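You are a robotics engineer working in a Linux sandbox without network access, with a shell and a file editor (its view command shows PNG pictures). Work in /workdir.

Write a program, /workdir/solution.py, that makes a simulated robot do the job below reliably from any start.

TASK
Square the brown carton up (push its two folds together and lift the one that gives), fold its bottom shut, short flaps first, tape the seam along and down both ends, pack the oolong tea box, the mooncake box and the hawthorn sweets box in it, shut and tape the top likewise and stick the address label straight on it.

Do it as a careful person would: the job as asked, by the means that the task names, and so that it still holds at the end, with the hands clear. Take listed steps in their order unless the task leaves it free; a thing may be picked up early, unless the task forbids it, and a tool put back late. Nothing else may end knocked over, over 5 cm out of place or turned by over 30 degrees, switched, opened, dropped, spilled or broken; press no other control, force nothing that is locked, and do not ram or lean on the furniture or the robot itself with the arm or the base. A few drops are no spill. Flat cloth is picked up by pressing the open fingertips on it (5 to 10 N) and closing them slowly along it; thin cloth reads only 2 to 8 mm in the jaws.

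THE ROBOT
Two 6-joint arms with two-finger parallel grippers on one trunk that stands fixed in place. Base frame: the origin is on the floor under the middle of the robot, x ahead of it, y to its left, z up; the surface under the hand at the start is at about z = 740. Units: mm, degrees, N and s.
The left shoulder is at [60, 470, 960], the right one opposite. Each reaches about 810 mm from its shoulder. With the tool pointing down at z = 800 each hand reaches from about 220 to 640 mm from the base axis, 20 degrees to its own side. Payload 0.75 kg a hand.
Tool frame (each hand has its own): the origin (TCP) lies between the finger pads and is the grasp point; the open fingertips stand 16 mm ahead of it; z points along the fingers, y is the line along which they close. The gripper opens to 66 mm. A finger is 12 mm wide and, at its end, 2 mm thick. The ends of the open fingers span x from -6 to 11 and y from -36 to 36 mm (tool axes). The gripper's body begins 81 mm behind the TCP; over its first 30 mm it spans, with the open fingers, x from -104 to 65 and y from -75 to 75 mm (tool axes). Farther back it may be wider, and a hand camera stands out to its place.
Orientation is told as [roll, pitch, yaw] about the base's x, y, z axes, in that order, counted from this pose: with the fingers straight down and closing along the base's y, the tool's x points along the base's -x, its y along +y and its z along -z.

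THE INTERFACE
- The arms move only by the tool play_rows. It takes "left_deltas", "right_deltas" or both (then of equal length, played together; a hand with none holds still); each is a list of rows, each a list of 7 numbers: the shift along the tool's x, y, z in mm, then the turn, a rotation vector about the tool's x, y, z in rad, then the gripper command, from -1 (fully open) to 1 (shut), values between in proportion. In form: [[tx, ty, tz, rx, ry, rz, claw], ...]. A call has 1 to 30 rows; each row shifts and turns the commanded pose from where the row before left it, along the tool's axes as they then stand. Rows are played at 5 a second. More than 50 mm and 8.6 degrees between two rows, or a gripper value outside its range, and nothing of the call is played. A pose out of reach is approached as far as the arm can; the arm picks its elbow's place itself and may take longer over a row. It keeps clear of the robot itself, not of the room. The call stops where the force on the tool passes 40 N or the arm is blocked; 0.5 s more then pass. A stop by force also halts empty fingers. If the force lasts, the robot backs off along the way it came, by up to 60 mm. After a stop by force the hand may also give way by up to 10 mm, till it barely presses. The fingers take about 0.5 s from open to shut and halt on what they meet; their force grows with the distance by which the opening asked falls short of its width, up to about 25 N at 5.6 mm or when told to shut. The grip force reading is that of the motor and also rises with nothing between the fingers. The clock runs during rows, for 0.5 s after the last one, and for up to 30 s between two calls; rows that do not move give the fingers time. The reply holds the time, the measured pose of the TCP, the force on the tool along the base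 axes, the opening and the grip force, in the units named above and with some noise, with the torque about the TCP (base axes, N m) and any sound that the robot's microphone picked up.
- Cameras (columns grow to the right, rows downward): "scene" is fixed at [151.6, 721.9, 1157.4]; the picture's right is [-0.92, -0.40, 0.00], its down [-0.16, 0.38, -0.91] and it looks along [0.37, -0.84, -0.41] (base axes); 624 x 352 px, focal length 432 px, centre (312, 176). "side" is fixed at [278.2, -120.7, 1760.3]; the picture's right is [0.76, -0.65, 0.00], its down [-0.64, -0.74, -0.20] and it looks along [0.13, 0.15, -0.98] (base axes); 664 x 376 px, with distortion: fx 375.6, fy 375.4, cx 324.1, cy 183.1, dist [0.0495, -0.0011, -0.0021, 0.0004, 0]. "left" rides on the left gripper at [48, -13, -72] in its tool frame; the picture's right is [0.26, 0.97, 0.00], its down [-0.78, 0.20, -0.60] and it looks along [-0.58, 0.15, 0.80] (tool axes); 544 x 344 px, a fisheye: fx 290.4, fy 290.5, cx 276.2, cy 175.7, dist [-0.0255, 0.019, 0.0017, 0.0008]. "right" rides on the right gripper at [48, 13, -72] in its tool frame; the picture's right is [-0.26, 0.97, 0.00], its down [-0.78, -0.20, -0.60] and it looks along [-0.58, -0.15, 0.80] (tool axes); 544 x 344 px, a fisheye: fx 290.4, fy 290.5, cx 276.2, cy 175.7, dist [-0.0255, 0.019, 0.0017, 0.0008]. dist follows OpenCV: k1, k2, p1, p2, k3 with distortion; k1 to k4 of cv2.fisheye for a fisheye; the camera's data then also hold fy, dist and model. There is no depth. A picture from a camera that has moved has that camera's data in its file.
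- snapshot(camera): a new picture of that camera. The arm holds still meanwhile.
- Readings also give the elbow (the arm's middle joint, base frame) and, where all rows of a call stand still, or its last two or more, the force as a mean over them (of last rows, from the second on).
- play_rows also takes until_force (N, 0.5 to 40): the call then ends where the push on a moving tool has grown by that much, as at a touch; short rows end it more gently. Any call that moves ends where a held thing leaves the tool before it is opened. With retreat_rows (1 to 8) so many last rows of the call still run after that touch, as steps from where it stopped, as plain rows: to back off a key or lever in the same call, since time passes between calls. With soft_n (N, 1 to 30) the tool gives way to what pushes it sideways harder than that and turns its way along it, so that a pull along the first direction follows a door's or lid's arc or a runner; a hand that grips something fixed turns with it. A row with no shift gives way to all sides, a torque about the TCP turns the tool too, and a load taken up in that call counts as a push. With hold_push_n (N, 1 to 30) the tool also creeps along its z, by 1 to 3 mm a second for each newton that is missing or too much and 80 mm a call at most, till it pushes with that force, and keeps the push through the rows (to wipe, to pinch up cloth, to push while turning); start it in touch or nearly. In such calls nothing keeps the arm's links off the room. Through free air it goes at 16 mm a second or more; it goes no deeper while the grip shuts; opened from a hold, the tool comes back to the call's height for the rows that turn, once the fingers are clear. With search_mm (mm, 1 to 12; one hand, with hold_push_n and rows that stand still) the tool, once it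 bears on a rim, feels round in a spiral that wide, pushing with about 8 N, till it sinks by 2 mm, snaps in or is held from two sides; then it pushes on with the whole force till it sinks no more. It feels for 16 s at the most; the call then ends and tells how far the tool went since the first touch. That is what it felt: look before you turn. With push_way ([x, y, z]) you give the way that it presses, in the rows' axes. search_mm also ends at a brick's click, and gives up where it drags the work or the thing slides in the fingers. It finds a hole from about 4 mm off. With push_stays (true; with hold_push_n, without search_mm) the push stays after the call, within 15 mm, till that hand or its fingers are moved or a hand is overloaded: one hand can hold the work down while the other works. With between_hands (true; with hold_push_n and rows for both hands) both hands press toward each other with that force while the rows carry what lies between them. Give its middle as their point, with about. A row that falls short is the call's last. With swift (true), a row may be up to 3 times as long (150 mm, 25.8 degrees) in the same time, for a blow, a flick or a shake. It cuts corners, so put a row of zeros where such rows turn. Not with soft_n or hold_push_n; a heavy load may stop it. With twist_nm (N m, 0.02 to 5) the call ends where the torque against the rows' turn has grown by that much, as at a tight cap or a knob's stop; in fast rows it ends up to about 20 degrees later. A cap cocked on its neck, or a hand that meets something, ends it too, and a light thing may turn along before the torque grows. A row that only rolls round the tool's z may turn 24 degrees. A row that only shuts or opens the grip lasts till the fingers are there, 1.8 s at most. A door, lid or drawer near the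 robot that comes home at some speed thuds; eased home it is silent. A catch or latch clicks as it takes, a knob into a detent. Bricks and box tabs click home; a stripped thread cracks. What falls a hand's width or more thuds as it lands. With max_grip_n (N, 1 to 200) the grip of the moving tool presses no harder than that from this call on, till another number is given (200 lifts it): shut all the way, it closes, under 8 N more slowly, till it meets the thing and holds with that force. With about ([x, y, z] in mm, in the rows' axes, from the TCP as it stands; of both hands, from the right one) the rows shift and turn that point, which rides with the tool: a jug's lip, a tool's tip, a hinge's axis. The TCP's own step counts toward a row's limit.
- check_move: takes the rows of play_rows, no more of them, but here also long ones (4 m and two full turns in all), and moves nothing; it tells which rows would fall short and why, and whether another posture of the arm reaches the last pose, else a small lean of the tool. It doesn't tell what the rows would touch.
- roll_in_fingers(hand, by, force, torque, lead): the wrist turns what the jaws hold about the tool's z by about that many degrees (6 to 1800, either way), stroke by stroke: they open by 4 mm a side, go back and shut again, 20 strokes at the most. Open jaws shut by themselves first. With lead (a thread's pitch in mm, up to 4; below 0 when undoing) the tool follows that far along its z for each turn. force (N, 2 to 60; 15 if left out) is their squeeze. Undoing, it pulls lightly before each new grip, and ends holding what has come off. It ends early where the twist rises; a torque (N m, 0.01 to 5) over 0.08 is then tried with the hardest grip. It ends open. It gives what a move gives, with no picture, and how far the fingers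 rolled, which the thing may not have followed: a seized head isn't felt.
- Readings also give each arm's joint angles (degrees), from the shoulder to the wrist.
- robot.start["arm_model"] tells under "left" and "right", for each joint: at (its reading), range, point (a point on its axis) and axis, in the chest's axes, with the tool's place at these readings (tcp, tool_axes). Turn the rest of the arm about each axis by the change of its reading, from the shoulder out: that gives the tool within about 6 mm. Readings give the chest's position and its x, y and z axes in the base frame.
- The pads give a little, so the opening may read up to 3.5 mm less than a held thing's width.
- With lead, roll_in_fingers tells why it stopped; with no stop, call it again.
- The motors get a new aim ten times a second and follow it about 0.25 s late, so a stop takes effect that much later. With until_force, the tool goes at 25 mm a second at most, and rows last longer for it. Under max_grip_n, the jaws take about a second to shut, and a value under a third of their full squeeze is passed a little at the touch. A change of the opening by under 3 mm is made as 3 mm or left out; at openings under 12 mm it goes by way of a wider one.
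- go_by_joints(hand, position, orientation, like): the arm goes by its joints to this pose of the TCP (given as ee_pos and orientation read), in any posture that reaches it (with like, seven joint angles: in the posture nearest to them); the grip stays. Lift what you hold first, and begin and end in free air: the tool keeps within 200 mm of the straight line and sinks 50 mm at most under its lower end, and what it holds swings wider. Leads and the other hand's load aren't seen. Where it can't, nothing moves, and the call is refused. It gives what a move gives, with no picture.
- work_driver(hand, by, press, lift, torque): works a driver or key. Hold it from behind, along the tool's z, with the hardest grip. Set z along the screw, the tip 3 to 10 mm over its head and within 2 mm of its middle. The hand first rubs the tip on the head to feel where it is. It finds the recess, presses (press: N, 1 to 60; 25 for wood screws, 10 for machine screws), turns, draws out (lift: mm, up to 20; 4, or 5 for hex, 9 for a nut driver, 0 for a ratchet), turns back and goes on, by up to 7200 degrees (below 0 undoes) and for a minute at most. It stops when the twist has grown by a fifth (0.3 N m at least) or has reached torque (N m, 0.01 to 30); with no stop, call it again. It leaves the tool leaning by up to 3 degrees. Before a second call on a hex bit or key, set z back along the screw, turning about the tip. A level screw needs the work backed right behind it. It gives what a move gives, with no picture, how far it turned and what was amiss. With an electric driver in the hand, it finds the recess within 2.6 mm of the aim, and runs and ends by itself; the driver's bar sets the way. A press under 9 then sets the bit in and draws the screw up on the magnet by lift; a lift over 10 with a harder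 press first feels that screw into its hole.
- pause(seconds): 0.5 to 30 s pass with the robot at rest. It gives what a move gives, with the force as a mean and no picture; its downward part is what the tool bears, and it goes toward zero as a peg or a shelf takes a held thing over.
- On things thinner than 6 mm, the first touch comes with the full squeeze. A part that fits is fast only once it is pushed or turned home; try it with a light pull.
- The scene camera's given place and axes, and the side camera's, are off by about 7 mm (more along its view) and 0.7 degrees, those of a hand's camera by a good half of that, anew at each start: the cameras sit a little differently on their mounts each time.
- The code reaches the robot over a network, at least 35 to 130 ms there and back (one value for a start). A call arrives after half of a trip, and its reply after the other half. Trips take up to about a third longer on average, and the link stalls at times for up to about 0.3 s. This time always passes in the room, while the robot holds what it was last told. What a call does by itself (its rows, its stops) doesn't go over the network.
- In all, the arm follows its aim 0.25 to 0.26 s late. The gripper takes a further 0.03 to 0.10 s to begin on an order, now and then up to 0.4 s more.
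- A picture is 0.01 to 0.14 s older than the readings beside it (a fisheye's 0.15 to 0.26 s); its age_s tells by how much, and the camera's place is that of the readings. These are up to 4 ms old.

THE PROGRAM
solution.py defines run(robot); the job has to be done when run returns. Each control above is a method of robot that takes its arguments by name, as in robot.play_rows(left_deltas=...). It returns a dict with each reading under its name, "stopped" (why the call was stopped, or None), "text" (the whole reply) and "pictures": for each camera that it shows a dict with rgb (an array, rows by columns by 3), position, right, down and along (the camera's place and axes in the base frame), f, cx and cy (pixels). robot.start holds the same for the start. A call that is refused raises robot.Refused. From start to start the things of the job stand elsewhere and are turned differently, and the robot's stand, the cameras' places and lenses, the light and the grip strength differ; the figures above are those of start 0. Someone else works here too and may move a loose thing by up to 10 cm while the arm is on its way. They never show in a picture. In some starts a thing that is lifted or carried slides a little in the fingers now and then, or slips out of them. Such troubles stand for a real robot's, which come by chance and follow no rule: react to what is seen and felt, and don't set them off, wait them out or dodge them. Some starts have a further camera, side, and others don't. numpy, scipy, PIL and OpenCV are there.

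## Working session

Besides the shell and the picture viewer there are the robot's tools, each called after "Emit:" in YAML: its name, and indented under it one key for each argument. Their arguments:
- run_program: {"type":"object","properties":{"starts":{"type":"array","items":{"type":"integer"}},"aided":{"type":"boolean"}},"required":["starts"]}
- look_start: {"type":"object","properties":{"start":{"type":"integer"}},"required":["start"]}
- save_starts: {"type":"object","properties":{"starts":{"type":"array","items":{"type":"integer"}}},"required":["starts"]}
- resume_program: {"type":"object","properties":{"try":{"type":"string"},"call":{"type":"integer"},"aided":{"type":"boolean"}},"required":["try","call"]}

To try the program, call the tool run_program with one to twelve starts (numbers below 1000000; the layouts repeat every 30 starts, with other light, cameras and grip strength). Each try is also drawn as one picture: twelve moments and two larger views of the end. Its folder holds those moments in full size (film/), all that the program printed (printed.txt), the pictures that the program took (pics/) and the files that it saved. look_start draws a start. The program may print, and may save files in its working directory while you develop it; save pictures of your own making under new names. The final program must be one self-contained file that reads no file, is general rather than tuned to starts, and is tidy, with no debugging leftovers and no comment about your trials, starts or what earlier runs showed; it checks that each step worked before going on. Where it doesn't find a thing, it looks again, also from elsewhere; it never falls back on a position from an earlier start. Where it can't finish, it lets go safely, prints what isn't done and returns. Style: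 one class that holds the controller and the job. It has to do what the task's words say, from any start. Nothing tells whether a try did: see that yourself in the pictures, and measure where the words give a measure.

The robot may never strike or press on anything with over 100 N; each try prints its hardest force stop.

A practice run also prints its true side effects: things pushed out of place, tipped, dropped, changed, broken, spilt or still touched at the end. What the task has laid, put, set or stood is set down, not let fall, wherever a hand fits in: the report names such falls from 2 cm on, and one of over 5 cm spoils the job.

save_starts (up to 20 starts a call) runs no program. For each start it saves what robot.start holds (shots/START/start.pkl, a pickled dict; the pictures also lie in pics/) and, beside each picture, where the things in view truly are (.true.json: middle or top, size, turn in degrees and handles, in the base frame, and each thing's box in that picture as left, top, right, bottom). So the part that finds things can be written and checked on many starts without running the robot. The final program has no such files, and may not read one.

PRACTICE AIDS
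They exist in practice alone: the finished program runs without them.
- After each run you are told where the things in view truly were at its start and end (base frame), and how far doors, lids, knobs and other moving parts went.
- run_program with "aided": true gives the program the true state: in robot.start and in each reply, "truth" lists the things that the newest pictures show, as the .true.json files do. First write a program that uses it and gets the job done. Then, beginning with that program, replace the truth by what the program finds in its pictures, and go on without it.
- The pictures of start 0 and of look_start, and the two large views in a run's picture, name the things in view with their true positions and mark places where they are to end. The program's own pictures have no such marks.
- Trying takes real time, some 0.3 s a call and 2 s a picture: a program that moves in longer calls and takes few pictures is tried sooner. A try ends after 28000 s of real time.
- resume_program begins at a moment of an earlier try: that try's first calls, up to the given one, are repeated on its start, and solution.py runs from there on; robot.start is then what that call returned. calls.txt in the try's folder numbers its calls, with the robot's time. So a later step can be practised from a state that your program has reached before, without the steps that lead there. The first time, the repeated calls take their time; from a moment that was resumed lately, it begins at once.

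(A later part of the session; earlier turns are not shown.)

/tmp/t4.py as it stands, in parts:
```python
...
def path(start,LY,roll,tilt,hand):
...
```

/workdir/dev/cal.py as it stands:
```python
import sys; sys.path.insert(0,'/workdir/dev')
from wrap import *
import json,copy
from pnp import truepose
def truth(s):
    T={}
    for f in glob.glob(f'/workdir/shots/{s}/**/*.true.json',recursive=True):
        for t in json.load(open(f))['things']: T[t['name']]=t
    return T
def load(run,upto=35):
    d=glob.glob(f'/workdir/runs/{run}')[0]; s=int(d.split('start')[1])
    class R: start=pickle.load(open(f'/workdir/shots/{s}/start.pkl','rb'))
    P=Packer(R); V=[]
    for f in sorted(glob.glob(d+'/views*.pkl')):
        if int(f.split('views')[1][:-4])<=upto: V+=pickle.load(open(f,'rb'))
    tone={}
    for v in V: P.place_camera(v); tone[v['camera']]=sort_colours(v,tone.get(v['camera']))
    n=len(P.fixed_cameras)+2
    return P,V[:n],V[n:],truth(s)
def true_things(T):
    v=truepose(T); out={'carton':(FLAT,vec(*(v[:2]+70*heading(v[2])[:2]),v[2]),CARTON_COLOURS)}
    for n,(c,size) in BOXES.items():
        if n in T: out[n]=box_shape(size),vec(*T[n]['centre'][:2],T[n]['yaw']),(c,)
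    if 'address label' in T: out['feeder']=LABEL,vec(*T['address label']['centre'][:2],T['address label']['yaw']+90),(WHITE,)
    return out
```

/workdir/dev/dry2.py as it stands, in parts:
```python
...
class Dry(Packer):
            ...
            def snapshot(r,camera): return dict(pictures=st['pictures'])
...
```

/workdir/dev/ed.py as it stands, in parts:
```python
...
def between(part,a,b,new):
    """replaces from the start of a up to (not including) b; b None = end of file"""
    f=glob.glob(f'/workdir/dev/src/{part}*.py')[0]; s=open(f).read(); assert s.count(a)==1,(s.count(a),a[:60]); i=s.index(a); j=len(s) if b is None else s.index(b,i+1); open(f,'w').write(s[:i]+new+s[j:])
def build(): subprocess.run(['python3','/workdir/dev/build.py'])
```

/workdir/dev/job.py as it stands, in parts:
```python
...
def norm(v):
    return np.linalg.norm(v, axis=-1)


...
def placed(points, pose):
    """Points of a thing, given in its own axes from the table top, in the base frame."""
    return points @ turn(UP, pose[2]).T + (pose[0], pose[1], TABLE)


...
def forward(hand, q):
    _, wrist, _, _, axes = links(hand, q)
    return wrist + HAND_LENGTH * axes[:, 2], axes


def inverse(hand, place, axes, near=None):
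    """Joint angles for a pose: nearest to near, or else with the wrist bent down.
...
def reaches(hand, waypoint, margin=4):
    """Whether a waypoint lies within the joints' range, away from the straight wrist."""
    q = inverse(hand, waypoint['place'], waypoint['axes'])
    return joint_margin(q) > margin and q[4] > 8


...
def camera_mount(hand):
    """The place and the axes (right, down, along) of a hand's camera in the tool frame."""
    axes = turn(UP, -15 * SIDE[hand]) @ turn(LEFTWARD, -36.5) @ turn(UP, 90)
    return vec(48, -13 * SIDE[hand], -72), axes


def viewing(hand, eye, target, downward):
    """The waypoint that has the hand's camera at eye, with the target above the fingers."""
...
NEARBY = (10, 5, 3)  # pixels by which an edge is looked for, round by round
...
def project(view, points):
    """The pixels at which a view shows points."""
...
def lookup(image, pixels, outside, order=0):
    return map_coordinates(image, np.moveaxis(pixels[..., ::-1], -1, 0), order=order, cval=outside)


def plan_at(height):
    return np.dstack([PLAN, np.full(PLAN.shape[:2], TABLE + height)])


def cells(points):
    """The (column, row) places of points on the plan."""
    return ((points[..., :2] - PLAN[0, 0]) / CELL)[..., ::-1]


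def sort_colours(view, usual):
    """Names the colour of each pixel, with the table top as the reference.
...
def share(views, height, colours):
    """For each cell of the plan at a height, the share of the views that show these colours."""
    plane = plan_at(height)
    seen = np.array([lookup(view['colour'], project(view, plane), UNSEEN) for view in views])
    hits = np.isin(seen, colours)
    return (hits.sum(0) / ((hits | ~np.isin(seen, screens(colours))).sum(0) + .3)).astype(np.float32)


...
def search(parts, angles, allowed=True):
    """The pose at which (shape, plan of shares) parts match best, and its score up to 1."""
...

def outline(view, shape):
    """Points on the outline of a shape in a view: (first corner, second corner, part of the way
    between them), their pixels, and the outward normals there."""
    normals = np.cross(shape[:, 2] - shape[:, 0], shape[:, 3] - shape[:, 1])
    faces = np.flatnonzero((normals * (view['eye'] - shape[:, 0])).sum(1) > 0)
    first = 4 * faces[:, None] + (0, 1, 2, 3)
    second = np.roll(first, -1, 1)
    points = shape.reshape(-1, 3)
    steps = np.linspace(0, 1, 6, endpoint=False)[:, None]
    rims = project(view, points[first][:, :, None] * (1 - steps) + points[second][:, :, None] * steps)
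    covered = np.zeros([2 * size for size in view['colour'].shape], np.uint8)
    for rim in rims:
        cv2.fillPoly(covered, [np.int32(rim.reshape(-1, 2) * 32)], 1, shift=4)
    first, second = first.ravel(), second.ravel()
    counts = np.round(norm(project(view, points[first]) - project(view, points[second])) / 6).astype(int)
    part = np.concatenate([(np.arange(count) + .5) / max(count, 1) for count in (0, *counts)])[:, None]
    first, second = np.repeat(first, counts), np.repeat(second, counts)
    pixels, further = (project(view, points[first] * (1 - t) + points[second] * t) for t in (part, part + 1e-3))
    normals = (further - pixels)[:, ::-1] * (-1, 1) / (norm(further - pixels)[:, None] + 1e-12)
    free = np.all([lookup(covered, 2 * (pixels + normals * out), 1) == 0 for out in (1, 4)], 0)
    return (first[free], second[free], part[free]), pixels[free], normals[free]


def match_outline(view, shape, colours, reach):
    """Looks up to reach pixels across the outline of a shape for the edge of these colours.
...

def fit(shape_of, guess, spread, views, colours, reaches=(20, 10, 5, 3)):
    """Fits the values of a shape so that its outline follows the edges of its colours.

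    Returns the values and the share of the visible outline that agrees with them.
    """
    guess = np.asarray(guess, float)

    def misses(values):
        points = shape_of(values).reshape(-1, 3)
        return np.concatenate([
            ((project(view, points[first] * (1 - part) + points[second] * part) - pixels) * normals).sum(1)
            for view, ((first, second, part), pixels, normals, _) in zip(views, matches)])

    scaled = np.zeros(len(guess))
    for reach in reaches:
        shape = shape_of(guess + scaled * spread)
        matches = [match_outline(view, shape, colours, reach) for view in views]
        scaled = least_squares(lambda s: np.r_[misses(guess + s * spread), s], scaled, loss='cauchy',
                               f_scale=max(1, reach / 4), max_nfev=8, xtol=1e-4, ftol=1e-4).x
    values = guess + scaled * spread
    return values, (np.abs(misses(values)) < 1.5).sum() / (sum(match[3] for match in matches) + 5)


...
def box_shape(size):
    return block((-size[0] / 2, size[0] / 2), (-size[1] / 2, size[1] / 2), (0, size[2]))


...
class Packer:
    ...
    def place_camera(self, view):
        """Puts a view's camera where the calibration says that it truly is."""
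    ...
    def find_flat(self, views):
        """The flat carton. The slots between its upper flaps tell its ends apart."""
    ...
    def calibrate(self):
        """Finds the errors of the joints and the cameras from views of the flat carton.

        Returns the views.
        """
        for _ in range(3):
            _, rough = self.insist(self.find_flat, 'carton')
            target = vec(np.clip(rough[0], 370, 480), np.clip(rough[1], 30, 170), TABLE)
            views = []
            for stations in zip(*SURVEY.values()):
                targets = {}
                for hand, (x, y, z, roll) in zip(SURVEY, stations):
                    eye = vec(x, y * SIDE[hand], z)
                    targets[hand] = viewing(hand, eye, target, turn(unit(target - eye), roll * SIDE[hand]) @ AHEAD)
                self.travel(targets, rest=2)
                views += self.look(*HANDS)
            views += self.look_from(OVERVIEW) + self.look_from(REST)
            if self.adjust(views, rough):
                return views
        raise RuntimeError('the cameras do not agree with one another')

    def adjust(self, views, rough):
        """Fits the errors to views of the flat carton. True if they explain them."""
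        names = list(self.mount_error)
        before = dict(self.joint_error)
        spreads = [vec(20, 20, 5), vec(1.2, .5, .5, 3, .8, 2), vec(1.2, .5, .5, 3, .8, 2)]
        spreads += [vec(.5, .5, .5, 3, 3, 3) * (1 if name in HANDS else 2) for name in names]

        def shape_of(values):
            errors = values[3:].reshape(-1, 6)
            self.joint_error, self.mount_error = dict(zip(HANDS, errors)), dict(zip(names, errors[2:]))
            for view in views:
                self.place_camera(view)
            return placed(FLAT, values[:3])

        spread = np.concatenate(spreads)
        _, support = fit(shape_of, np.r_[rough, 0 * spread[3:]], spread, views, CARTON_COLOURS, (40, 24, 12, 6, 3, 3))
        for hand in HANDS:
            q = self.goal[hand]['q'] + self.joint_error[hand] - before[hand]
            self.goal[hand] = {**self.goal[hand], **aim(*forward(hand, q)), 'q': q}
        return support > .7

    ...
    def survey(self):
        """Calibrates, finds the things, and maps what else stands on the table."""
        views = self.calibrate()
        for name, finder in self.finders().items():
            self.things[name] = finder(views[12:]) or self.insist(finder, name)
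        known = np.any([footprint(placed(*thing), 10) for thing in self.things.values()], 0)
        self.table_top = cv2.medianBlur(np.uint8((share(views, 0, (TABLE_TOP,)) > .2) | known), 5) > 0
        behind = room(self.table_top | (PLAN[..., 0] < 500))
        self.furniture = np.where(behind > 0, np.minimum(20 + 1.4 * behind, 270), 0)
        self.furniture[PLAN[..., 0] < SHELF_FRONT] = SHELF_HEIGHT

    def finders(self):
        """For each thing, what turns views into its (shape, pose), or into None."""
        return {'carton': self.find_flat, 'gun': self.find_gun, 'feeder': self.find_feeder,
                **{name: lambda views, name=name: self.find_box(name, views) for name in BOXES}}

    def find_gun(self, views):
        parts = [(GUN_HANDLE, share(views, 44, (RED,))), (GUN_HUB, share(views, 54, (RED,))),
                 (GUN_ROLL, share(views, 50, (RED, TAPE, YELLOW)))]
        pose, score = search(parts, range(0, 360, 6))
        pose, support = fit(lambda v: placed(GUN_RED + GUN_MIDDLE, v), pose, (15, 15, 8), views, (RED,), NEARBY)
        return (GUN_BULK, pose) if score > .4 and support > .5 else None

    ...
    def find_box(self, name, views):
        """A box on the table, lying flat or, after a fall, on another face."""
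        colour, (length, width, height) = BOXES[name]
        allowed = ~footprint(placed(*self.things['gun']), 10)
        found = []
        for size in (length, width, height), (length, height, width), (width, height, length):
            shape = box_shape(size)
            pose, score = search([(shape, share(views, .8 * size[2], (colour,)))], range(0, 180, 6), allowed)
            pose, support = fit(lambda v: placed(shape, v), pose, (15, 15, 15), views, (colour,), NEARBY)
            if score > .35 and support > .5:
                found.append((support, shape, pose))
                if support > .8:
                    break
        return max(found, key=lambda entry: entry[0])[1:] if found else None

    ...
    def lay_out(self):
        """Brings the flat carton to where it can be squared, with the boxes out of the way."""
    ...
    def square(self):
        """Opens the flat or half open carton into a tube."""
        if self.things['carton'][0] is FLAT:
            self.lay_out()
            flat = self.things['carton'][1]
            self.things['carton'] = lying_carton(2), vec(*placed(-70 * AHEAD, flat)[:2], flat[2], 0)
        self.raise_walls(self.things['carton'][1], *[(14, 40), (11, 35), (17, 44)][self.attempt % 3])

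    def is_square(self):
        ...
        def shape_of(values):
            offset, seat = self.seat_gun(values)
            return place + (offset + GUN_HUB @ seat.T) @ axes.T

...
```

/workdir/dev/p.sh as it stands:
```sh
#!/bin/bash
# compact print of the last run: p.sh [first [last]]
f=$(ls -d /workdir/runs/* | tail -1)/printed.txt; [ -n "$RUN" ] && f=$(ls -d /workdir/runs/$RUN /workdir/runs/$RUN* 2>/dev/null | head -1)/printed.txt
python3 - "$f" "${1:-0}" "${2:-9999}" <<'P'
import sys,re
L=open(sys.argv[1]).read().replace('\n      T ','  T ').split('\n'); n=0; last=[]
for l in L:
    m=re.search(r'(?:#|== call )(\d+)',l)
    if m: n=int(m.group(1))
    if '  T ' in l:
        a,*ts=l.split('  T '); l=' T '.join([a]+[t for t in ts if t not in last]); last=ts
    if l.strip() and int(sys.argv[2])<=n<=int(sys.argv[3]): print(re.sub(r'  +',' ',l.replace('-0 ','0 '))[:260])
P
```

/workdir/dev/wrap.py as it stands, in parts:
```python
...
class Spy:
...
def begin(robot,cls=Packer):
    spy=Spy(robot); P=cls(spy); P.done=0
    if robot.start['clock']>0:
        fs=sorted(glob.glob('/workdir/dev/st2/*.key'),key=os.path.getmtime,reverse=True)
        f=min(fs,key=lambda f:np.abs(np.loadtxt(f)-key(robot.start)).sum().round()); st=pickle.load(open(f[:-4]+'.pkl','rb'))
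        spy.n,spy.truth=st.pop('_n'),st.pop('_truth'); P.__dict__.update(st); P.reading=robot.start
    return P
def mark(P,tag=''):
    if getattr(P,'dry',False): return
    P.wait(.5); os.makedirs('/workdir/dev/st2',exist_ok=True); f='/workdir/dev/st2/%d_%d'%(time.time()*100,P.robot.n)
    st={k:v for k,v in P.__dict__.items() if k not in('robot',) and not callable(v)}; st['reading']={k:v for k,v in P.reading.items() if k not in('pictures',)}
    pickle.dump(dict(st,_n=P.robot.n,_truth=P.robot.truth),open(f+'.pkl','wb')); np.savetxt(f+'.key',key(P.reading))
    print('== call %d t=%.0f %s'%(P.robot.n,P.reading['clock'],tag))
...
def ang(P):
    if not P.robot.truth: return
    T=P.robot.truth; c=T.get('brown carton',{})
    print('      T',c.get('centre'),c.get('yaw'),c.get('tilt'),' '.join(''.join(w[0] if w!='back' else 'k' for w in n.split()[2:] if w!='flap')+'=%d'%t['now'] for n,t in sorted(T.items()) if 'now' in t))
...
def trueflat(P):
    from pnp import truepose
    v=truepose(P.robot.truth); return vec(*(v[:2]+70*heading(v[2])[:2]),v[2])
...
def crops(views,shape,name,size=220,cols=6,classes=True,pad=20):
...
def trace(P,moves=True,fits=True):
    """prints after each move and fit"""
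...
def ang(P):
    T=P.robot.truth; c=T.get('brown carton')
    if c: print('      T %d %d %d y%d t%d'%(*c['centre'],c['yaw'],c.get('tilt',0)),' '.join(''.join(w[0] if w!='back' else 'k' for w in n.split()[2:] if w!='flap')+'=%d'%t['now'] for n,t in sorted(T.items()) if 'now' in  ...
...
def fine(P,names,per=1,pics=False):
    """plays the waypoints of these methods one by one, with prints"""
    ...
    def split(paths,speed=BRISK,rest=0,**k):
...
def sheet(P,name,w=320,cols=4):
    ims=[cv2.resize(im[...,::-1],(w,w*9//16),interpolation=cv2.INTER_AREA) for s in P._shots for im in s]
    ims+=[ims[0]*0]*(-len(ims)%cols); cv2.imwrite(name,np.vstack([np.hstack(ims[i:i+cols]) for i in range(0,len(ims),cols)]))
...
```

View /tmp/c.png

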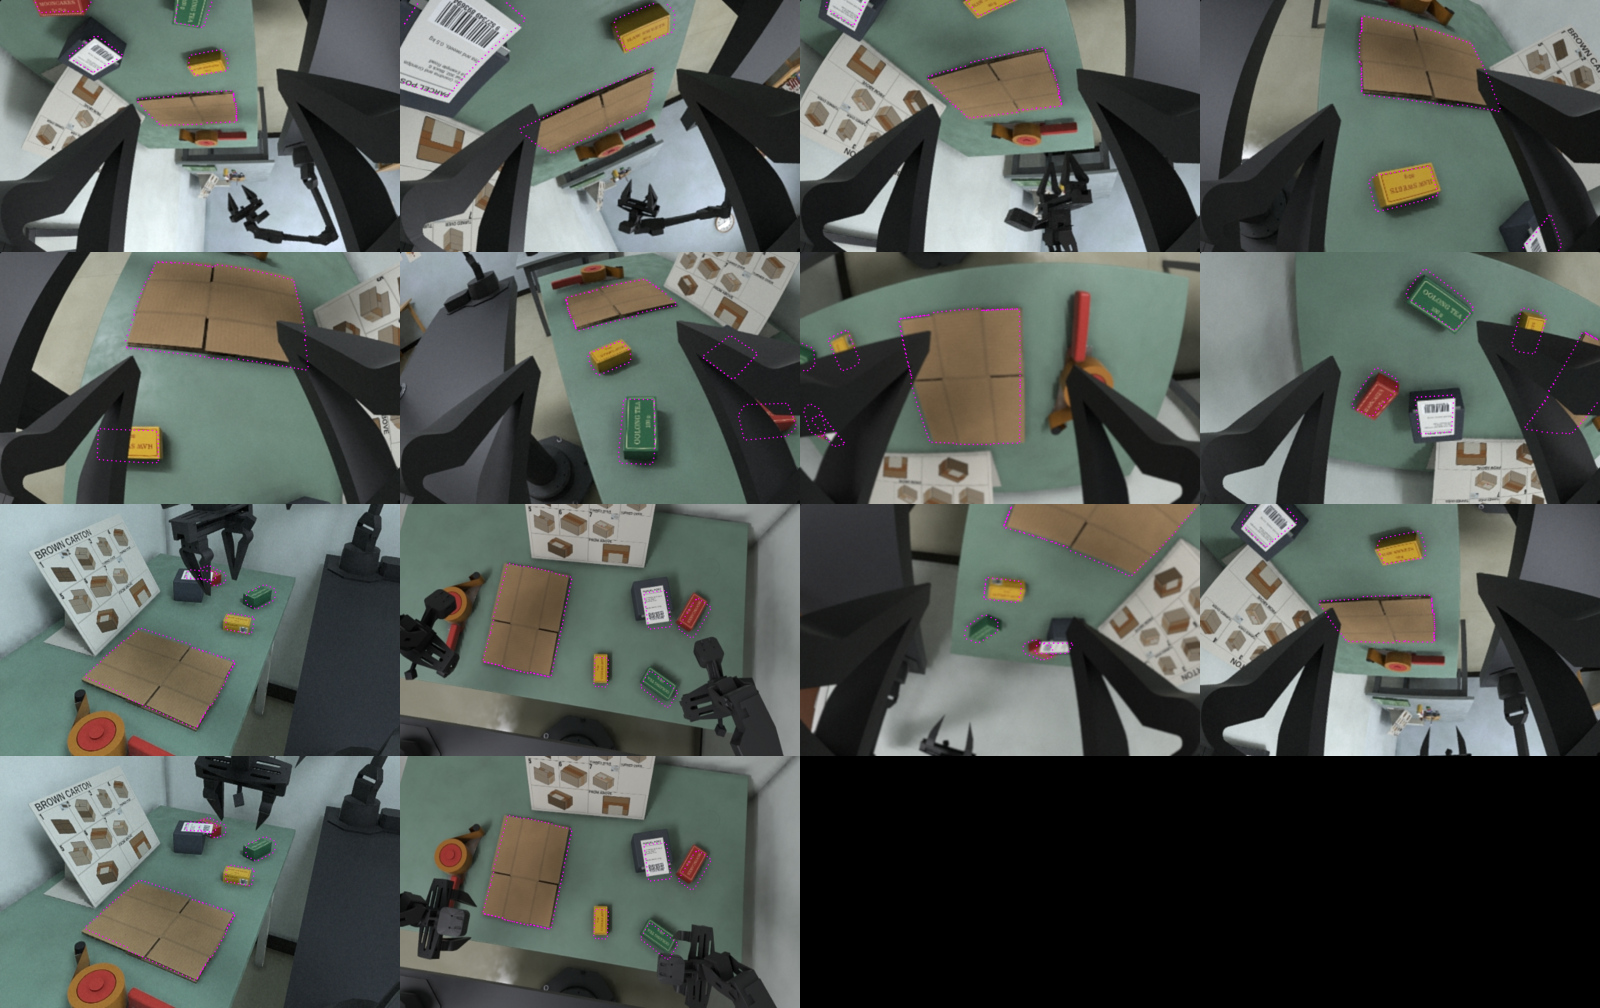

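```bash
cd /workdir; cat > /tmp/e.py <<'E'
import sys; sys.path.insert(0,'dev'); from ed import *
between('10','def fit(shape_of',None,'''def fit_together(shapes_of, guess, spread, views, palette, reaches):
    """Fits the values of some shapes so that the outline of each follows the edges of its colours.

    Returns the values and the share of the visible outlines that agrees with them.
    """
    guess = np.asarray(guess, float)

    def match(view, shapes, reach):
        found, shown, before = [], 0, 0
        for shape, colours in zip(shapes, palette):
            (first, second, part), pixels, normals, count = match_outline(view, shape, colours, reach)
            found.append((first + before, second + before, part, pixels, normals))
            shown, before = shown + count, before + 4 * len(shape)
        return [np.concatenate(column) for column in zip(*found)], shown

    def misses(values):
        points = np.concatenate(shapes_of(values)).reshape(-1, 3)
        return np.concatenate([
            ((project(view, points[first] * (1 - part) + points[second] * part) - pixels) * normals).sum(1)
            for view, ((first, second, part, pixels, normals), _) in zip(views, matches)])

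    scaled = np.zeros(len(guess))
    for reach in reaches:
        shapes = shapes_of(guess + scaled * spread)
        matches = [match(view, shapes, reach) for view in views]
        scaled = least_squares(lambda s: np.r_[misses(guess + s * spread), s], scaled, loss='cauchy',
                               f_scale=max(1, reach / 4), max_nfev=8, xtol=1e-4, ftol=1e-4).x
    values = guess + scaled * spread
    return values, (np.abs(misses(values)) < 1.5).sum() / (sum(shown for _, shown in matches) + 5)


def fit(shape_of, guess, spread, views, colours, reaches=(20, 10, 5, 3)):
    return fit_together(lambda values: [shape_of(values)], guess, spread, views, [colours], reaches)


''')
between('30','    def adjust(',None,'''    def adjust(self, views, marks, reaches):
        """Fits the errors to views of marks (shape, colours, pose). Returns the share of the edges that agrees."""
        names = list(self.mount_error)
        before = dict(self.joint_error)
        shapes, palette, poses = zip(*marks)
        spreads = [vec(1.2, .5, .5, 3, .8, 2)] * 2 + [vec(.5, .5, .5, 3, 3, 3) * (1 if name in HANDS else 2) for name in names]

        def shapes_of(values):
            places, errors = np.split(values, [3 * len(marks)])
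            errors = errors.reshape(-1, 6)
            self.joint_error, self.mount_error = dict(zip(HANDS, errors)), dict(zip(names, errors[2:]))
            for view in views:
                self.place_camera(view)
            return [placed(shape, pose) for shape, pose in zip(shapes, places.reshape(-1, 3))]

        guess = np.concatenate([*poses, *self.joint_error.values(), *self.mount_error.values()])
        spread = np.concatenate([(20, 20, 5)] * len(marks) + spreads)
        _, support = fit_together(shapes_of, guess, spread, views, palette, reaches)
        for hand in HANDS:
            q = self.goal[hand]['q'] + self.joint_error[hand] - before[hand]
            self.goal[hand] = {**self.goal[hand], **aim(*forward(hand, q)), 'q': q}
        return support

''')
rep('30','''            if self.adjust(views, rough):
''','''            if self.adjust(views, [(FLAT, CARTON_COLOURS, rough)], (40, 24, 12, 6, 3, 3)) > .7:
''')
build()
E
python3 /tmp/e.py; cat > /tmp/a.py <<'E'
import sys; sys.path.insert(0,'/workdir/dev')
from cal import *
for run in ('088_start1','088_start4','088_start16','084_start0'):
    P,V0,V,T=load(run); _,rough=P.find_flat(V0); t=time.time(); ok=P.adjust(V,[(FLAT,CARTON_COLOURS,rough)],(40,24,12,6,3,3)); print(run,ok,len(V),P.joint_error['left'],P.joint_error['right'],time.time()-t)
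    TT=true_things(T); marks=[]
    for n,(shape,pose,col) in TT.items():
        r,s=fit(lambda v:placed(shape,v),pose,(15,15,15),V[12:],col); print('   ',n,pose,r-pose,'%.2f'%s,'%.2f'%fit(lambda v:placed(shape,v),pose,(15,15,15),V,col)[1]); marks.append((shape,col,r))
    t=time.time(); ok=P.adjust(V,marks,(12,6,3,3)); print(run,ok,len(V),P.joint_error['left'],P.joint_error['right'],time.time()-t)
    for n,(shape,pose,col) in TT.items():
        r,s=fit(lambda v:placed(shape,v),pose,(15,15,15),V[12:],col); print('   ',n,pose,r-pose,'%.2f'%s,'%.2f'%fit(lambda v:placed(shape,v),pose,(15,15,15),V,col)[1])
        if run=='088_start4' and 'ool' in n: crops(V,placed(shape,r),'/tmp/c.png',size=200,cols=8)
E
python3 /tmp/a.py
```

```text
088_start1 0.9855725879170424 20 [-1.8  0.2 -0.   1.9  1.3 -1.6] [-2.5  0.2 -0.4  4.9 -2.8  2.9] 1.9092719554901123
    carton [527.6 221.3  -1.6] [0.8 8.  1.4] 0.99 0.98
    mooncake box [ 628. -356.  155.] [16.1 12.6  1.1] 0.78 0.68
    hawthorn sweets box [ 402.  -63. -173.] [8.6 4.2 2.5] 0.86 0.87
    oolong tea box [ 386. -261.   65.] [12.   5.   1.2] 0.77 0.75
    feeder [ 615. -217.   16.] [10.8  9.9  2.1] 0.87 0.85
088_start1 0.9570160843039379 20 [-1.5  0.2 -0.1  2.   1.4 -1.5] [-2.5  0.5 -0.5  4.8 -2.7  3. ] 1.9791014194488525
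    carton [527.6 221.3  -1.6] [-0.6  5.1  1.1] 0.99 0.99
    mooncake box [ 628. -356.  155.] [10.4  8.5  0.5] 0.87 0.80
    hawthorn sweets box [ 402.  -63. -173.] [5.7 2.9 1.1] 0.92 0.90
    oolong tea box [ 386. -261.   65.] [9.2 3.3 1.5] 0.90 0.90
    feeder [ 615. -217.   16.] [7.2 8.  1.6] 0.97 0.96
088_start4 0.9826892109500805 20 [ 0.8  0.8 -0.5 -2.5 -2.2 -3.7] [-0.3  0.3 -0.7  0.4 -1.6 -0.9] 2.0885725021362305
    carton [ 399.3   62.9 -110.8] [ 8.3  1.7 -0.1] 0.98 0.98
    mooncake box [ 345. -193.   24.] [9.6 1.7 0.1] 0.95 0.98
    hawthorn sweets box [ 247. -393.  169.] [10.   2.   0.4] 0.62 0.66
    oolong tea box [ 517. -423. -174.] [9.6 0.9 0.2] 0.32 0.26
    feeder [ 523. -270.    7.] [8.2 2.6 0.1] 0.92 0.96
088_start4 0.9371034482758621 20 [ 0.8  0.7 -0.5 -2.5 -2.2 -3.7] [-0.2  0.4 -0.7  0.4 -1.6 -0.9] 1.9341402053833008
    carton [ 399.3   62.9 -110.8] [ 8.3  1.1 -0.2] 0.99 0.98
    mooncake box [ 345. -193.   24.] [ 8.9  0.9 -0.1] 0.95 0.97
    hawthorn sweets box [ 247. -393.  169.] [ 8.5  0.3 -0.3] 0.63 0.63
    oolong tea box [ 517. -423. -174.] [ 9.  -0.2  0.7] 0.31 0.26
    feeder [ 523. -270.    7.] [8.  1.  0.1] 0.97 0.97
088_start16 0.9336734693877551 20 [-0.8  0.3 -0.1 -0.4  0.6 -0.1] [-0.1  0.5 -0.8 -2.7 -2.4  3.9] 2.1937942504882812
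    carton [490.   84.  -89.4] [2.3 8.6 0.9] 0.92 0.93
    mooncake box [327.   2. -73.] [3.7 7.2 0.4] 0.87 0.85
    hawthorn sweets box [ 308. -294. -141.] [8.2 5.9 1.9] 0.78 0.75
    oolong tea box [ 384. -142. -139.] [5.8 8.7 1.9] 0.70 0.69
    feeder [ 420. -327.    3.] [8.6 7.5 1.1] 0.91 0.88
088_start16 0.8859166011014948 20 [-0.8  0.4 -0.2 -0.4  0.7 -0.2] [-0.1  0.3 -0.7 -2.7 -2.4  3.9] 1.9159111976623535
    carton [490.   84.  -89.4] [2.1 8.5 0.8] 0.93 0.92
    mooncake box [327.   2. -73.] [3.5 6.8 0.4] 0.86 0.86
    hawthorn sweets box [ 308. -294. -141.] [8.1 6.  1.8] 0.77 0.74
    oolong tea box [ 384. -142. -139.] [5.4 9.  1.8] 0.70 0.70
    feeder [ 420. -327.    3.] [8.8 7.7 1.1] 0.91 0.88
084_start0 0.9875807252856433 20 [ 1.3  0.1  0.2 -3.2  1.1  2. ] [ 0.8 -0.2  0.4 -2.4  1.3  1.5] 2.1256821155548096
    carton [486.  136.7 -26.5] [-6.1  0.2 -0.3] 0.99 0.99
    mooncake box [ 454. -150.  154.] [-7.6  0.9 -0.2] 0.97 0.95
    hawthorn sweets box [ 347. -350.   99.] [-6.7  1.2 -0.1] 0.78 0.75
    oolong tea box [ 332. -155.   71.] [-6.4  1.3  0.1] 0.84 0.81
    feeder [ 519. -364.  -30.] [-7.3  0.6  0.1] 0.96 0.94
084_start0 0.9593272171253823 20 [ 1.3  0.   0.2 -3.2  1.   2.2] [ 0.8 -0.4  0.5 -2.4  1.3  1.5] 1.8902947902679443
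    carton [486.  136.7 -26.5] [-5.8 -0.5 -0.2] 0.98 0.99
    mooncake box [ 454. -150.  154.] [-7.2 -0.2 -0.2] 0.96 0.95
    hawthorn sweets box [ 347. -350.   99.] [-7.  -0.  -0.1] 0.78 0.74
    oolong tea box [ 332. -155.   71.] [-6.5  0.3 -0.2] 0.88 0.84
    feeder [ 519. -364.  -30.] [-8.  -0.5  0.2] 0.97 0.96
```

View /tmp/c.png

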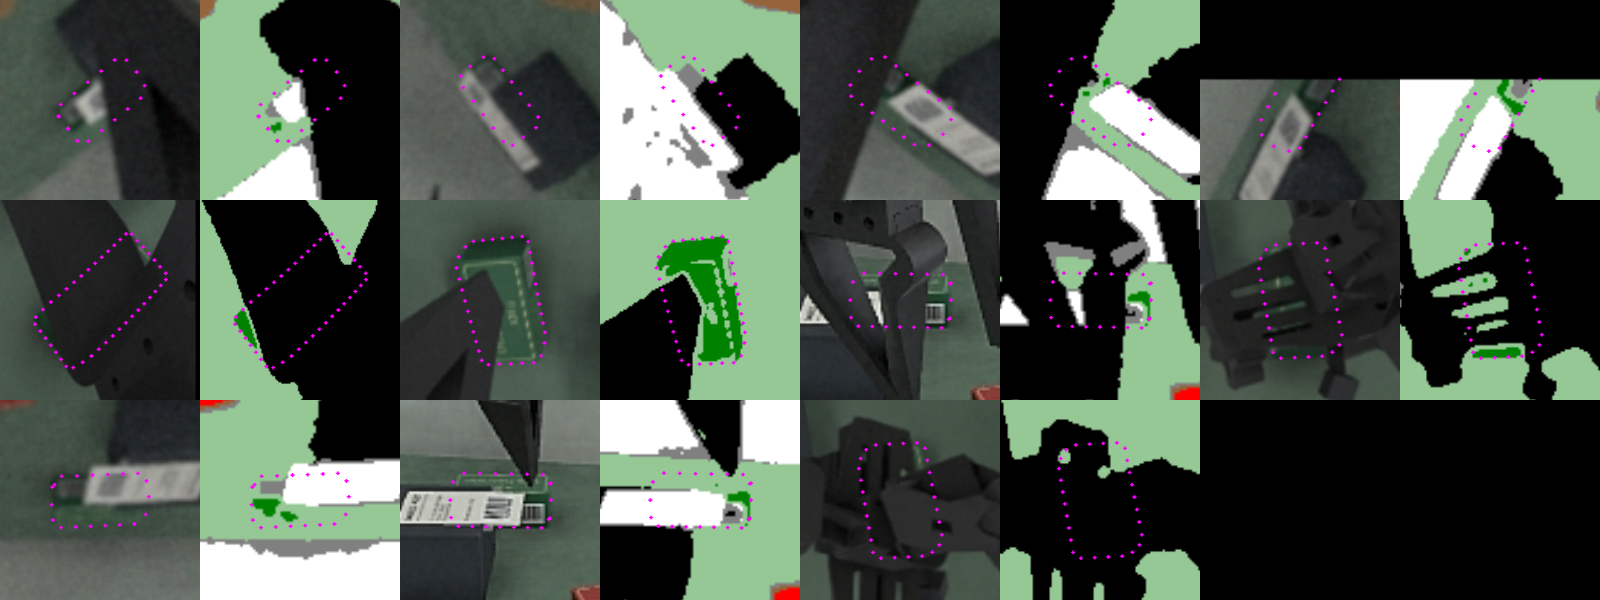

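```bash
cd /workdir; cat > /tmp/b.py <<'E'
import sys; sys.path.insert(0,'/workdir/dev')
from cal import *
P,V0,V,T=load('088_start1')
M={h:np.mean([v['colour']==DARK for v in V if v['camera']==h],0)>.8 for h in HANDS}
cam={h:[v for v in V if v['camera']==h][0] for h in HANDS}
B=[]
for s in range(30):
    T=truth(s)
    for n,(c,size) in BOXES.items():
        if n in T: B.append((s,n,box_shape(size),vec(*T[n]['centre'][:2],T[n]['yaw'])))
xy=np.array([b[3] for b in B]); print(len(B),xy.min(0),xy.max(0))
def vis(post,pts):
    out=[]
    for h in HANDS:
        off,mt=camera_mount(h); w=post[h]; v=dict(cam[h],eye=w['place']+w['axes']@off,axes=w['axes']@mt)
        out.append((lookup(np.float32(~M[h]),project(v,pts),0)>.5)&(norm(pts-v['eye'])<620))
    return out
def mk(x,y,z,ax,ay,az): return {h:viewing(h,vec(x,y*SIDE[h],z),vec(ax,ay*SIDE[h],az),UP) for h in HANDS}
posts=[OVERVIEW,REST,*ELSEWHERE,mk(380,400,1130,560,430,740),mk(300,400,1150,420,480,740),mk(420,330,1130,620,330,740)]
ims=[]
for p in posts:
    print([ (inverse(h,p[h]['place'],p[h]['axes']).round(),reaches(h,p[h])) for h in HANDS][1])
    a,b=vis(p,plan_at(36)); im=np.dstack([a*200,b*200,0*a]).astype(np.uint8).copy()
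    for q in xy: cv2.circle(im,tuple(np.int32(cells(q))),2,(0,0,255),-1)
    ims.append(im[::-1,::-1])
cv2.imwrite('/tmp/c.png',np.vstack([np.hstack(ims[:4]),np.hstack(ims[4:])]))
E
python3 /tmp/b.py
```

```text
90 [ 247. -463. -174.] [628.  57. 177.]
(array([-28.,  -6.,  96.,  -2.,  93.,  -9.]), np.True_)
(array([-31., -15., 109., -18.,  69.,  62.]), np.True_)
(array([-35.,  26.,  49.,  -2., 104.,  82.]), np.True_)
(array([-52.,   8.,  76.,  -0.,  96., -19.]), np.True_)
(array([-8.,  2., 84., -4., 93., 91.]), np.True_)
(array([-10.,   2.,  87.,   0.,  90.,  -4.]), np.True_)
(array([ -7., -13., 101.,  -3.,  95., -26.]), np.True_)
(array([-19.,  13.,  72.,   1.,  92.,  -4.]), np.True_)
```

View /tmp/c.png

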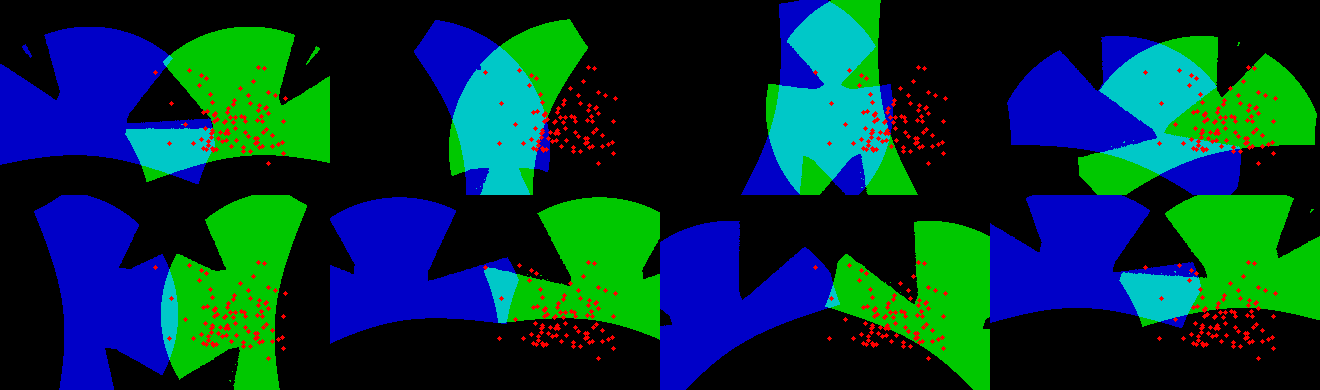

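```bash
cd /workdir; cat > /tmp/e.py <<'E'
import sys; sys.path.insert(0,'dev'); from ed import *
rep('10','''def outline(view, shape):''','''def showing(views, shape, colours):
    """The views in which these colours fill a good part of the place of a shape."""
    mix = np.random.default_rng(0).dirichlet(np.ones(4), 30)
    points = (mix @ shape).reshape(-1, 3)
    filled = vec(*(np.isin(lookup(view['colour'], project(view, points), UNSEEN), colours).mean() for view in views))
    return [view for view, part in zip(views, filled) if part >= .6 * filled.max()]


def outline(view, shape):''')
rep('40','''            pose, support = fit(lambda v: placed(shape, v), pose, (15, 15, 15), views, (colour,), NEARBY)
            if score''','''            clear = showing(views, placed(shape, pose), (colour,))
            pose, support = fit(lambda v: placed(shape, v), pose, (15, 15, 15), clear, (colour,), NEARBY)
            if score''')
rep('40','''        known = np.any(''','''        marks = [(FLAT, CARTON_COLOURS, self.things['carton'][1]), (LABEL, (WHITE,), self.things['feeder'][1]),
                 *((self.things[name][0], BOXES[name][:1], self.things[name][1]) for name in BOXES)]
        self.adjust(views, marks, (12, 6, 3, 3))
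        for name, finder in self.finders().items():
            self.things[name] = finder(views[12:]) or self.things[name]
        known = np.any(''')
build()
E
python3 /tmp/e.py; cat > /tmp/a.py <<'E'
import sys; sys.path.insert(0,'/workdir/dev')
from cal import *
for run in ('088_start1','088_start4','088_start16','084_start0'):
    P,V0,V,T=load(run); _,rough=P.find_flat(V0); ok=P.adjust(V,[(FLAT,CARTON_COLOURS,rough)],(40,24,12,6,3,3)); print(run)
    P.things['gun']=P.find_gun(V[12:]); P.robot.n=0; trace(P); TT=true_things(T)
    for n in BOXES:
        print(n,TT[n][1]); r=P.find_box(n,V[12:]); print('   ->',r and r[1])
    if run=='088_start4':
        for f in sorted(glob.glob('runs/088_start4/views*.pkl'))[9:14]:
            W=pickle.load(open(f,'rb'))
            for v in W: P.place_camera(v); sort_colours(v,None)
            r=P.find_box('oolong tea box',W); print(f,r and r[1])
    job.fit=fit
E
python3 /tmp/a.py
```

```text
088_start1
mooncake box [ 628. -356.  155.]
    fit find_box [ 644.  -343.2  156.1] 0.82
   -> [ 644.  -343.2  156.1]
hawthorn sweets box [ 402.  -63. -173.]
    fit find_box [410.9 -58.8   9.3] 0.85
   -> [410.9 -58.8   9.3]
oolong tea box [ 386. -261.   65.]
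    fit find_box [ 398.1 -256.1   66.3] 0.77
    fit find_box [ 393.6 -253.3   67.8] 0.56
    fit find_box [ 387.9 -258.3   66.2] 0.30
   -> [ 398.1 -256.1   66.3]
088_start4
mooncake box [ 345. -193.   24.]
    fit find_box [ 354.6 -191.3   24.1] 0.94
   -> [ 354.6 -191.3   24.1]
hawthorn sweets box [ 247. -393.  169.]
    fit find_box [ 257.7 -392.5   -6.2] 0.62
    fit find_box [ 280.6 -371.1   85.6] 0.27
    fit find_box [ 273.9 -265.4   59.4] 0.25
   -> [ 257.7 -392.5   -6.2]
oolong tea box [ 517. -423. -174.]
    fit find_box [ 526.6 -422.6    6.5] 0.65
    fit find_box [ 513.7 -401.4  172.2] 0.25
    fit find_box [ 449.1 -398.7   52.4] 0.25
   -> None
    fit find_box [ 526.6 -424.5    8.6] 0.63
    fit find_box [ 525.1 -419.6   11.9] 0.48
    fit find_box [ 450.5 -393.4    9. ] 0.12
runs/088_start4/views040.pkl None
    fit find_box [ 488.  -389.3  100.8] 0.12
    fit find_box [ 472.5 -355.7  101.2] 0.12
    fit find_box [ 464. -300.  138.] 0.00
runs/088_start4/views045.pkl None
    fit find_box [ 528.  -418.2    6.8] 0.41
    fit find_box [ 525.7 -401.6   -6.7] 0.21
    fit find_box [ 454.9 -387.4   13.8] 0.14
runs/088_start4/views050.pkl None
    fit find_box [ 524.7 -418.     5.2] 0.59
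    fit find_box [ 518.6 -412.7    7.6] 0.64
    fit find_box [ 464.5 -391.1  108.3] 0.19
runs/088_start4/views055.pkl [ 518.6 -412.7    7.6]
    fit find_box [ 527.3 -417.9    6.9] 0.58
    fit find_box [ 513.1 -418.1    5.9] 0.40
    fit find_box [ 493.  -422.4  164.5] 0.21
runs/088_start4/views060.pkl [ 527.3 -417.9    6.9]
088_start16
mooncake box [327.   2. -73.]
    fit find_box [330.7   9.2 107.4] 0.86
   -> [330.7   9.2 107.4]
hawthorn sweets box [ 308. -294. -141.]
    fit find_box [ 316.2 -288.    40.8] 0.77
    fit find_box [ 315.7 -288.9   49.9] 0.52
    fit find_box [ 321.7 -280.4   40.5] 0.53
   -> [ 316.2 -288.    40.8]
oolong tea box [ 384. -142. -139.]
    fit find_box [ 389.4 -133.1   42.4] 0.70
    fit find_box [405.  -59.  107.6] 0.39
    fit find_box [371.1  49.2 105.1] 0.39
   -> [ 389.4 -133.1   42.4]
084_start0
mooncake box [ 454. -150.  154.]
    fit find_box [ 446.5 -149.3  153.9] 0.97
   -> [ 446.5 -149.3  153.9]
hawthorn sweets box [ 347. -350.   99.]
    fit find_box [ 340.2 -348.7   99.1] 0.81
   -> [ 340.2 -348.7   99.1]
oolong tea box [ 332. -155.   71.]
    fit find_box [ 325.8 -153.4   70.7] 0.84
   -> [ 325.8 -153.4   70.7]
```

```bash
cd /workdir; cat > /tmp/e.py <<'E'
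import sys; sys.path.insert(0,'dev'); from ed import *
between('40','''        found = []
        for size in (length''','    def relief','''        found = []
        for size in (length, width, height), (length, height, width), (width, height, length):
            shape = box_shape(size)
            pose, score = search([(shape, share(views, .8 * size[2], (colour,)))], range(0, 180, 6), allowed)
            clear = showing(views, placed(shape, pose), (colour,))
            pose, support = fit(lambda v: placed(shape, v), pose, (15, 15, 15), clear, (colour,), NEARBY)
            found.append((support - .15 * (size[2] != height), shape, pose) if score > .18 else (0,))
            if found[-1][0] > .75:
                break
        support, *box = max(found, key=lambda entry: entry[0])
        return tuple(box) if support > .5 else None

''')
build()
E
python3 /tmp/e.py; cat > solution.py <<'E'
import sys; sys.path.insert(0,'/workdir/dev')
from wrap import *
def run(robot):
    P=begin(robot); P.lay_out(); P.lay_out=lambda:0; mark(P,'lay'); print(P.things['carton'][1],trueflat(P))
    trace(P,False); fine(P,['raise_walls'],1,('left','right','scene'))
    P.square(); ims=P._shots; P._shots=ims[:9]; sheet(P,'sq.png',w=400,cols=6)
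    print(P.is_square())
E
```

```text
(no output)
```

Emit:
resume_program:
  try: "088_start16"
  call: 36
  aided: true

```text
start 16: the program ran to its end; ended at 193 s after 188 calls; force stops 0; side effects: none; picture: runs/089_start16/film.png
truly, at the start (base frame, mm): brown carton middle [489.0, 154.0, 742.0], turned -89.0 degrees; oolong tea box middle [384.0, -142.0, 760.0], turned -139.0 degrees; brown carton inside top [445.0, 154.0, 813.0], turned -89.0 degrees; mooncake box middle [327.0, 2.0, 758.0], turned -73.0 degrees; hawthorn sweets box middle [308.0, -294.0, 756.0], turned -141.0 degrees; address label middle [420.0, -327.0, 815.0], turned -87.0 degrees; brown carton left bottom flap middle [407.0, 183.0, 748.0], turned to 0.0 degrees (shut 90.0, open 0.0); brown carton front bottom flap middle [403.0, 153.0, 742.0], turned to 0.0 degrees (shut 90.0, open 0.0); brown carton left wall middle [489.0, 184.0, 748.0], turned to 2.0 degrees (shut 90.0, open 0.0); brown carton back bottom flap middle [404.0, 13.0, 751.0], turned to 0.0 degrees (shut 90.0, open 0.0); brown carton left top flap middle [571.0, 185.0, 748.0], turned to 0.0 degrees (shut 90.0, open 0.0); red tape gun middle [437.0, 385.0, 769.0], turned 15.0 degrees; brown carton back wall middle [491.0, 14.0, 751.0], turned to 178.0 degrees (shut 90.0, open 0.0); brown carton front top flap middle [576.0, 155.0, 742.0], turned to 0.0 degrees (shut 90.0, open 0.0); label feeder middle [446.0, -326.0, 777.0], turned -87.0 degrees; brown carton back top flap middle [577.0, 15.0, 751.0], turned to 0.0 degrees (shut 90.0, open 0.0)
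truly, at the end (base frame, mm): brown carton middle [426.0, 3.0, 742.0], turned -91.0 degrees; oolong tea box middle [324.0, -469.0, 760.0], turned -151.0 degrees; mooncake box middle [506.0, -472.0, 758.0], turned 178.0 degrees; hawthorn sweets box middle [308.0, -294.0, 756.0], turned -141.0 degrees; address label middle [420.0, -327.0, 815.0], turned -87.0 degrees; brown carton left bottom flap middle [345.0, 108.0, 814.0], turned to 0.5 degrees (shut 90.0, open 0.0); brown carton back bottom flap middle [340.0, 10.0, 885.0], turned to 0.5 degrees (shut 90.0, open 0.0); brown carton right bottom flap middle [342.0, -95.0, 814.0], turned to -0.0 degrees (shut 90.0, open 0.0); brown carton left wall middle [428.0, 107.0, 814.0], turned to 92.1 degrees (shut 90.0, open 0.0); brown carton back wall middle [426.0, 8.0, 885.0], turned to 87.9 degrees (shut 90.0, open 0.0); brown carton right wall middle [425.0, -96.0, 814.0], turned to 92.1 degrees (shut 90.0, open 0.0); label feeder middle [446.0, -326.0, 777.0], turned -87.0 degrees; brown carton left top flap middle [510.0, 106.0, 814.0], turned to -0.0 degrees (shut 90.0, open 0.0); brown carton right top flap middle [507.0, -98.0, 814.0], turned to 0.0 degrees (shut 90.0, open 0.0); brown carton back top flap middle [513.0, 7.0, 885.0], turned to 0.0 degrees (shut 90.0, open 0.0); red tape gun middle [437.0, 385.0, 769.0], turned 15.0 degrees
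truly, parts that move: brown carton left bottom flap turns from 90 (shut) to 0 (open) degrees: 0 at the start, 0 to 0.5 on the way, 0.5 at the end; brown carton front bottom flap turns from 90 (shut) to 0 (open) degrees: 0 at the start, -0.1 to 0.1 on the way, 0 at the end; brown carton left wall turns from 90 (shut) to 0 (open) degrees: 2 at the start, 2 to 135 on the way, 92.1 at the end; brown carton back bottom flap turns from 90 (shut) to 0 (open) degrees: 0 at the start, 0 to 0.6 on the way, 0.5 at the end; brown carton left top flap turns from 90 (shut) to 0 (open) degrees: 0 at the start, 0 to 0 on the way, -0 at the end; brown carton back wall turns from 90 (shut) to 0 (open) degrees: 178 at the start, 45 to 178 on the way, 87.9 at the end; brown carton front top flap turns from 90 (shut) to 0 (open) degrees: 0 at the start, 0 to 0 on the way, 0 at the end; brown carton back top flap turns from 90 (shut) to 0 (open) degrees: 0 at the start, 0 to 0 on the way, 0 at the end
 433 125 742 y-91 t0 lw=25
  #127  l 433 238 756 lag -1 -6 -2 F 3 15 0 w 20.1 || r 430 -96 829 lag -5 8 3 F -0 -18 6 w 19.8
      T 433 124 742 y-91 t0 lw=33
  #131  l 433 239 757 lag -1 -6 -3 F 7 12 2 w 20.1 || r 428 -83 846 lag -7 8 2 F -1 -14 6 w 19.8
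      T 432 124 742 y-91 t0 lw=42
  #135  l 432 239 757 lag -2 -6 -3 F 8 7 -2 w 20.1 || r 428 -65 863 lag -7 9 3 F 0 -10 6 w 19.5
      T 432 124 743 y-91 t1 lw=52
  #139  l 431 240 757 lag -3 -6 -3 F 7 4 -3 w 20.1 || r 427 -48 875 lag -8 8 3 F -4 -9 8 w 19.5
      T 431 124 743 y-90 t1 lw=62
  #143  l 430 241 759 lag -4 -6 -2 F 3 3 -3 w 20.1 || r 427 -27 885 lag -8 7 2 F -4 -9 12 w 19.5
      T 431 124 744 y-90 t1 lw=71
  #147  l 430 238 757 lag -4 -2 -3 F 0 8 -1 w 20.5 || r 428 -14 891 lag -7 5 1 F -4 -7 11 w 19.5
      T 432 120 744 y-90 t1 lw=78
  #151  l 434 221 757 lag -0 4 -4 F -3 18 4 w 20.5 || r 432 -16 894 lag -3 2 1 F -5 -12 12 w 19.5
      T 435 103 744 y-90 t2 lw=84
  #155  l 439 204 757 lag 5 9 -4 F -2 19 1 w 20.5 || r 437 -20 896 lag 3 -3 4 F -4 -15 15 w 19.5
      T 440 85 745 y-90 t2 lw=90
  #159  l 429 166 758 lag -6 -7 -3 F -4 2 1 w 20.1 || r 429 -9 888 lag -6 7 0 F -2 0 10 w 20.1
      T 430 40 742 y-91 t0 lw=111
  #163  l 430 148 757 lag -5 -3 -4 F -2 3 0 w 20.1 || r 427 -14 864 lag -8 0 -16 F -6 -5 6 w 19.5
      T 428 -10 747 y-91 t3 lw=135
  #167  r 426 -14 863 lag -1 -0 -1 F 6 5 12 w 20.1
      T 428 -10 747 y-91 t3 lw=135
  #171  l 431 150 757 lag -3 -1 -4 F -4 1 -1 w 20.1
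      T 427 -11 746 y-91 t3 lw=135
  #175  l 430 181 759 lag -4 0 -8 F 4 -2 -4 w 20.1
      T 425 -12 742 y-91 t0 lw=133
  #179  l 432 277 866 lag -2 1 -5 F 4 -1 -2 w 20.1
      T 425 -12 742 y-91 t0 lw=134
  #183  r 420 -20 851 lag -3 -3 -10 F 5 2 6 w 19.8
      T 425 -12 742 y-91 t0 lw=135
  #187  r 421 -19 850 lag -2 -2 -1 F 0 -4 20 w 19.5
      T 426 -10 742 y-91 t0 lw=135
  #191  r 421 -19 850 lag -2 -2 -0 F -2 -4 20 w 19.5
      T 426 -10 742 y-91 t0 lw=135
  #196  r 418 -39 852 lag -3 -1 -13 F 4 5 -1 w 19.8
      T 426 2 742 y-91 t0 lw=121
  #200  r 418 -68 869 lag -3 -2 -11 F 4 3 -1 w 19.8
      T 426 3 742 y-91 t0 lw=105
  #204  r 417 -95 878 lag -4 -0 -11 F 4 4 -1 w 19.8
      T 426 3 742 y-91 t0 lw=92
  #208  r 416 -95 880 lag -5 -0 -9 F 1 1 -2 w 19.8
      T 426 3 742 y-91 t0 lw=92
  #212  r 418 -110 911 lag -3 -1 -8 F 2 1 -2 w 19.8
      T 426 3 742 y-91 t0 lw=92
  #216  r 420 -211 953 lag -2 4 -5 F 4 3 0 w 19.8
      T 426 3 742 y-91 t0 lw=92
    fit find_carton [429.9  10.8 -90.1  92.1] 0.93
True
```

```bash
cd /workdir; dev/p.sh 0 127 | tail -16; cat > solution.py <<'E'
import sys; sys.path.insert(0,'/workdir/dev')
from wrap import *
def run(robot):
    P=begin(robot); P.lay_out=lambda:0
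    trace(P,True); P.extra=lambda:(P.robot.snapshot(camera='scene'),ang(P))
    P.square()
    print(P.is_square()); print('\n'*3000)
E
```

```text
== call 93 t=126 lay
[434.6 62. -89.9] [436.9 57.3 -88.1]
 #95 l 433 256 773 lag -1 0 1 F 1 -1 1 w 20.1 || r 436 -138 773 lag 1 -1 2 F -3 -3 2 w 19.8 T 433 124 742 y-91 t0 
 #99 r 434 -135 771 lag -1 2 0 F -3 -1 3 w 19.8
 #103 l 431 257 756 lag -3 1 -1 F 0 2 8 w 20.1 || r 433 -136 757 lag -1 1 1 F -6 -6 9 w 19.1
 #107 l 432 238 757 lag -2 -4 0 F -4 6 8 w 20.5 || r 432 -120 757 lag -3 3 1 F -2 -5 5 w 19.8
 #111 l 433 238 757 lag -1 -4 0 F 0 25 8 w 20.1 || r 435 -118 757 lag 0 5 0 F -2 -28 5 w 19.8 T 433 125 742 y-91 t0 
 #115 l 433 237 756 lag -1 -5 -1 F -1 23 5 w 20.1 || r 434 -117 768 lag -1 5 -3 F 4 -22 -2 w 19.8 T 433 125 742 y-91 t0 lw=6
 #119 l 433 237 756 lag -1 -5 -1 F 0 24 3 w 20.1 || r 435 -112 793 lag 1 7 3 F 4 -21 1 w 19.8 T 433 125 742 y-91 t0 lw=17
 #123 l 433 238 756 lag -1 -5 -2 F 1 19 1 w 20.5 || r 432 -105 812 lag -3 8 3 F -1 -21 4 w 19.8 T 433 125 742 y-91 t0 lw=25
 #127 l 433 238 756 lag -1 -6 -2 F 3 15 0 w 20.1 || r 430 -96 829 lag -5 8 3 F 0 -18 6 w 19.8 T 433 124 742 y-91 t0 lw=33
```

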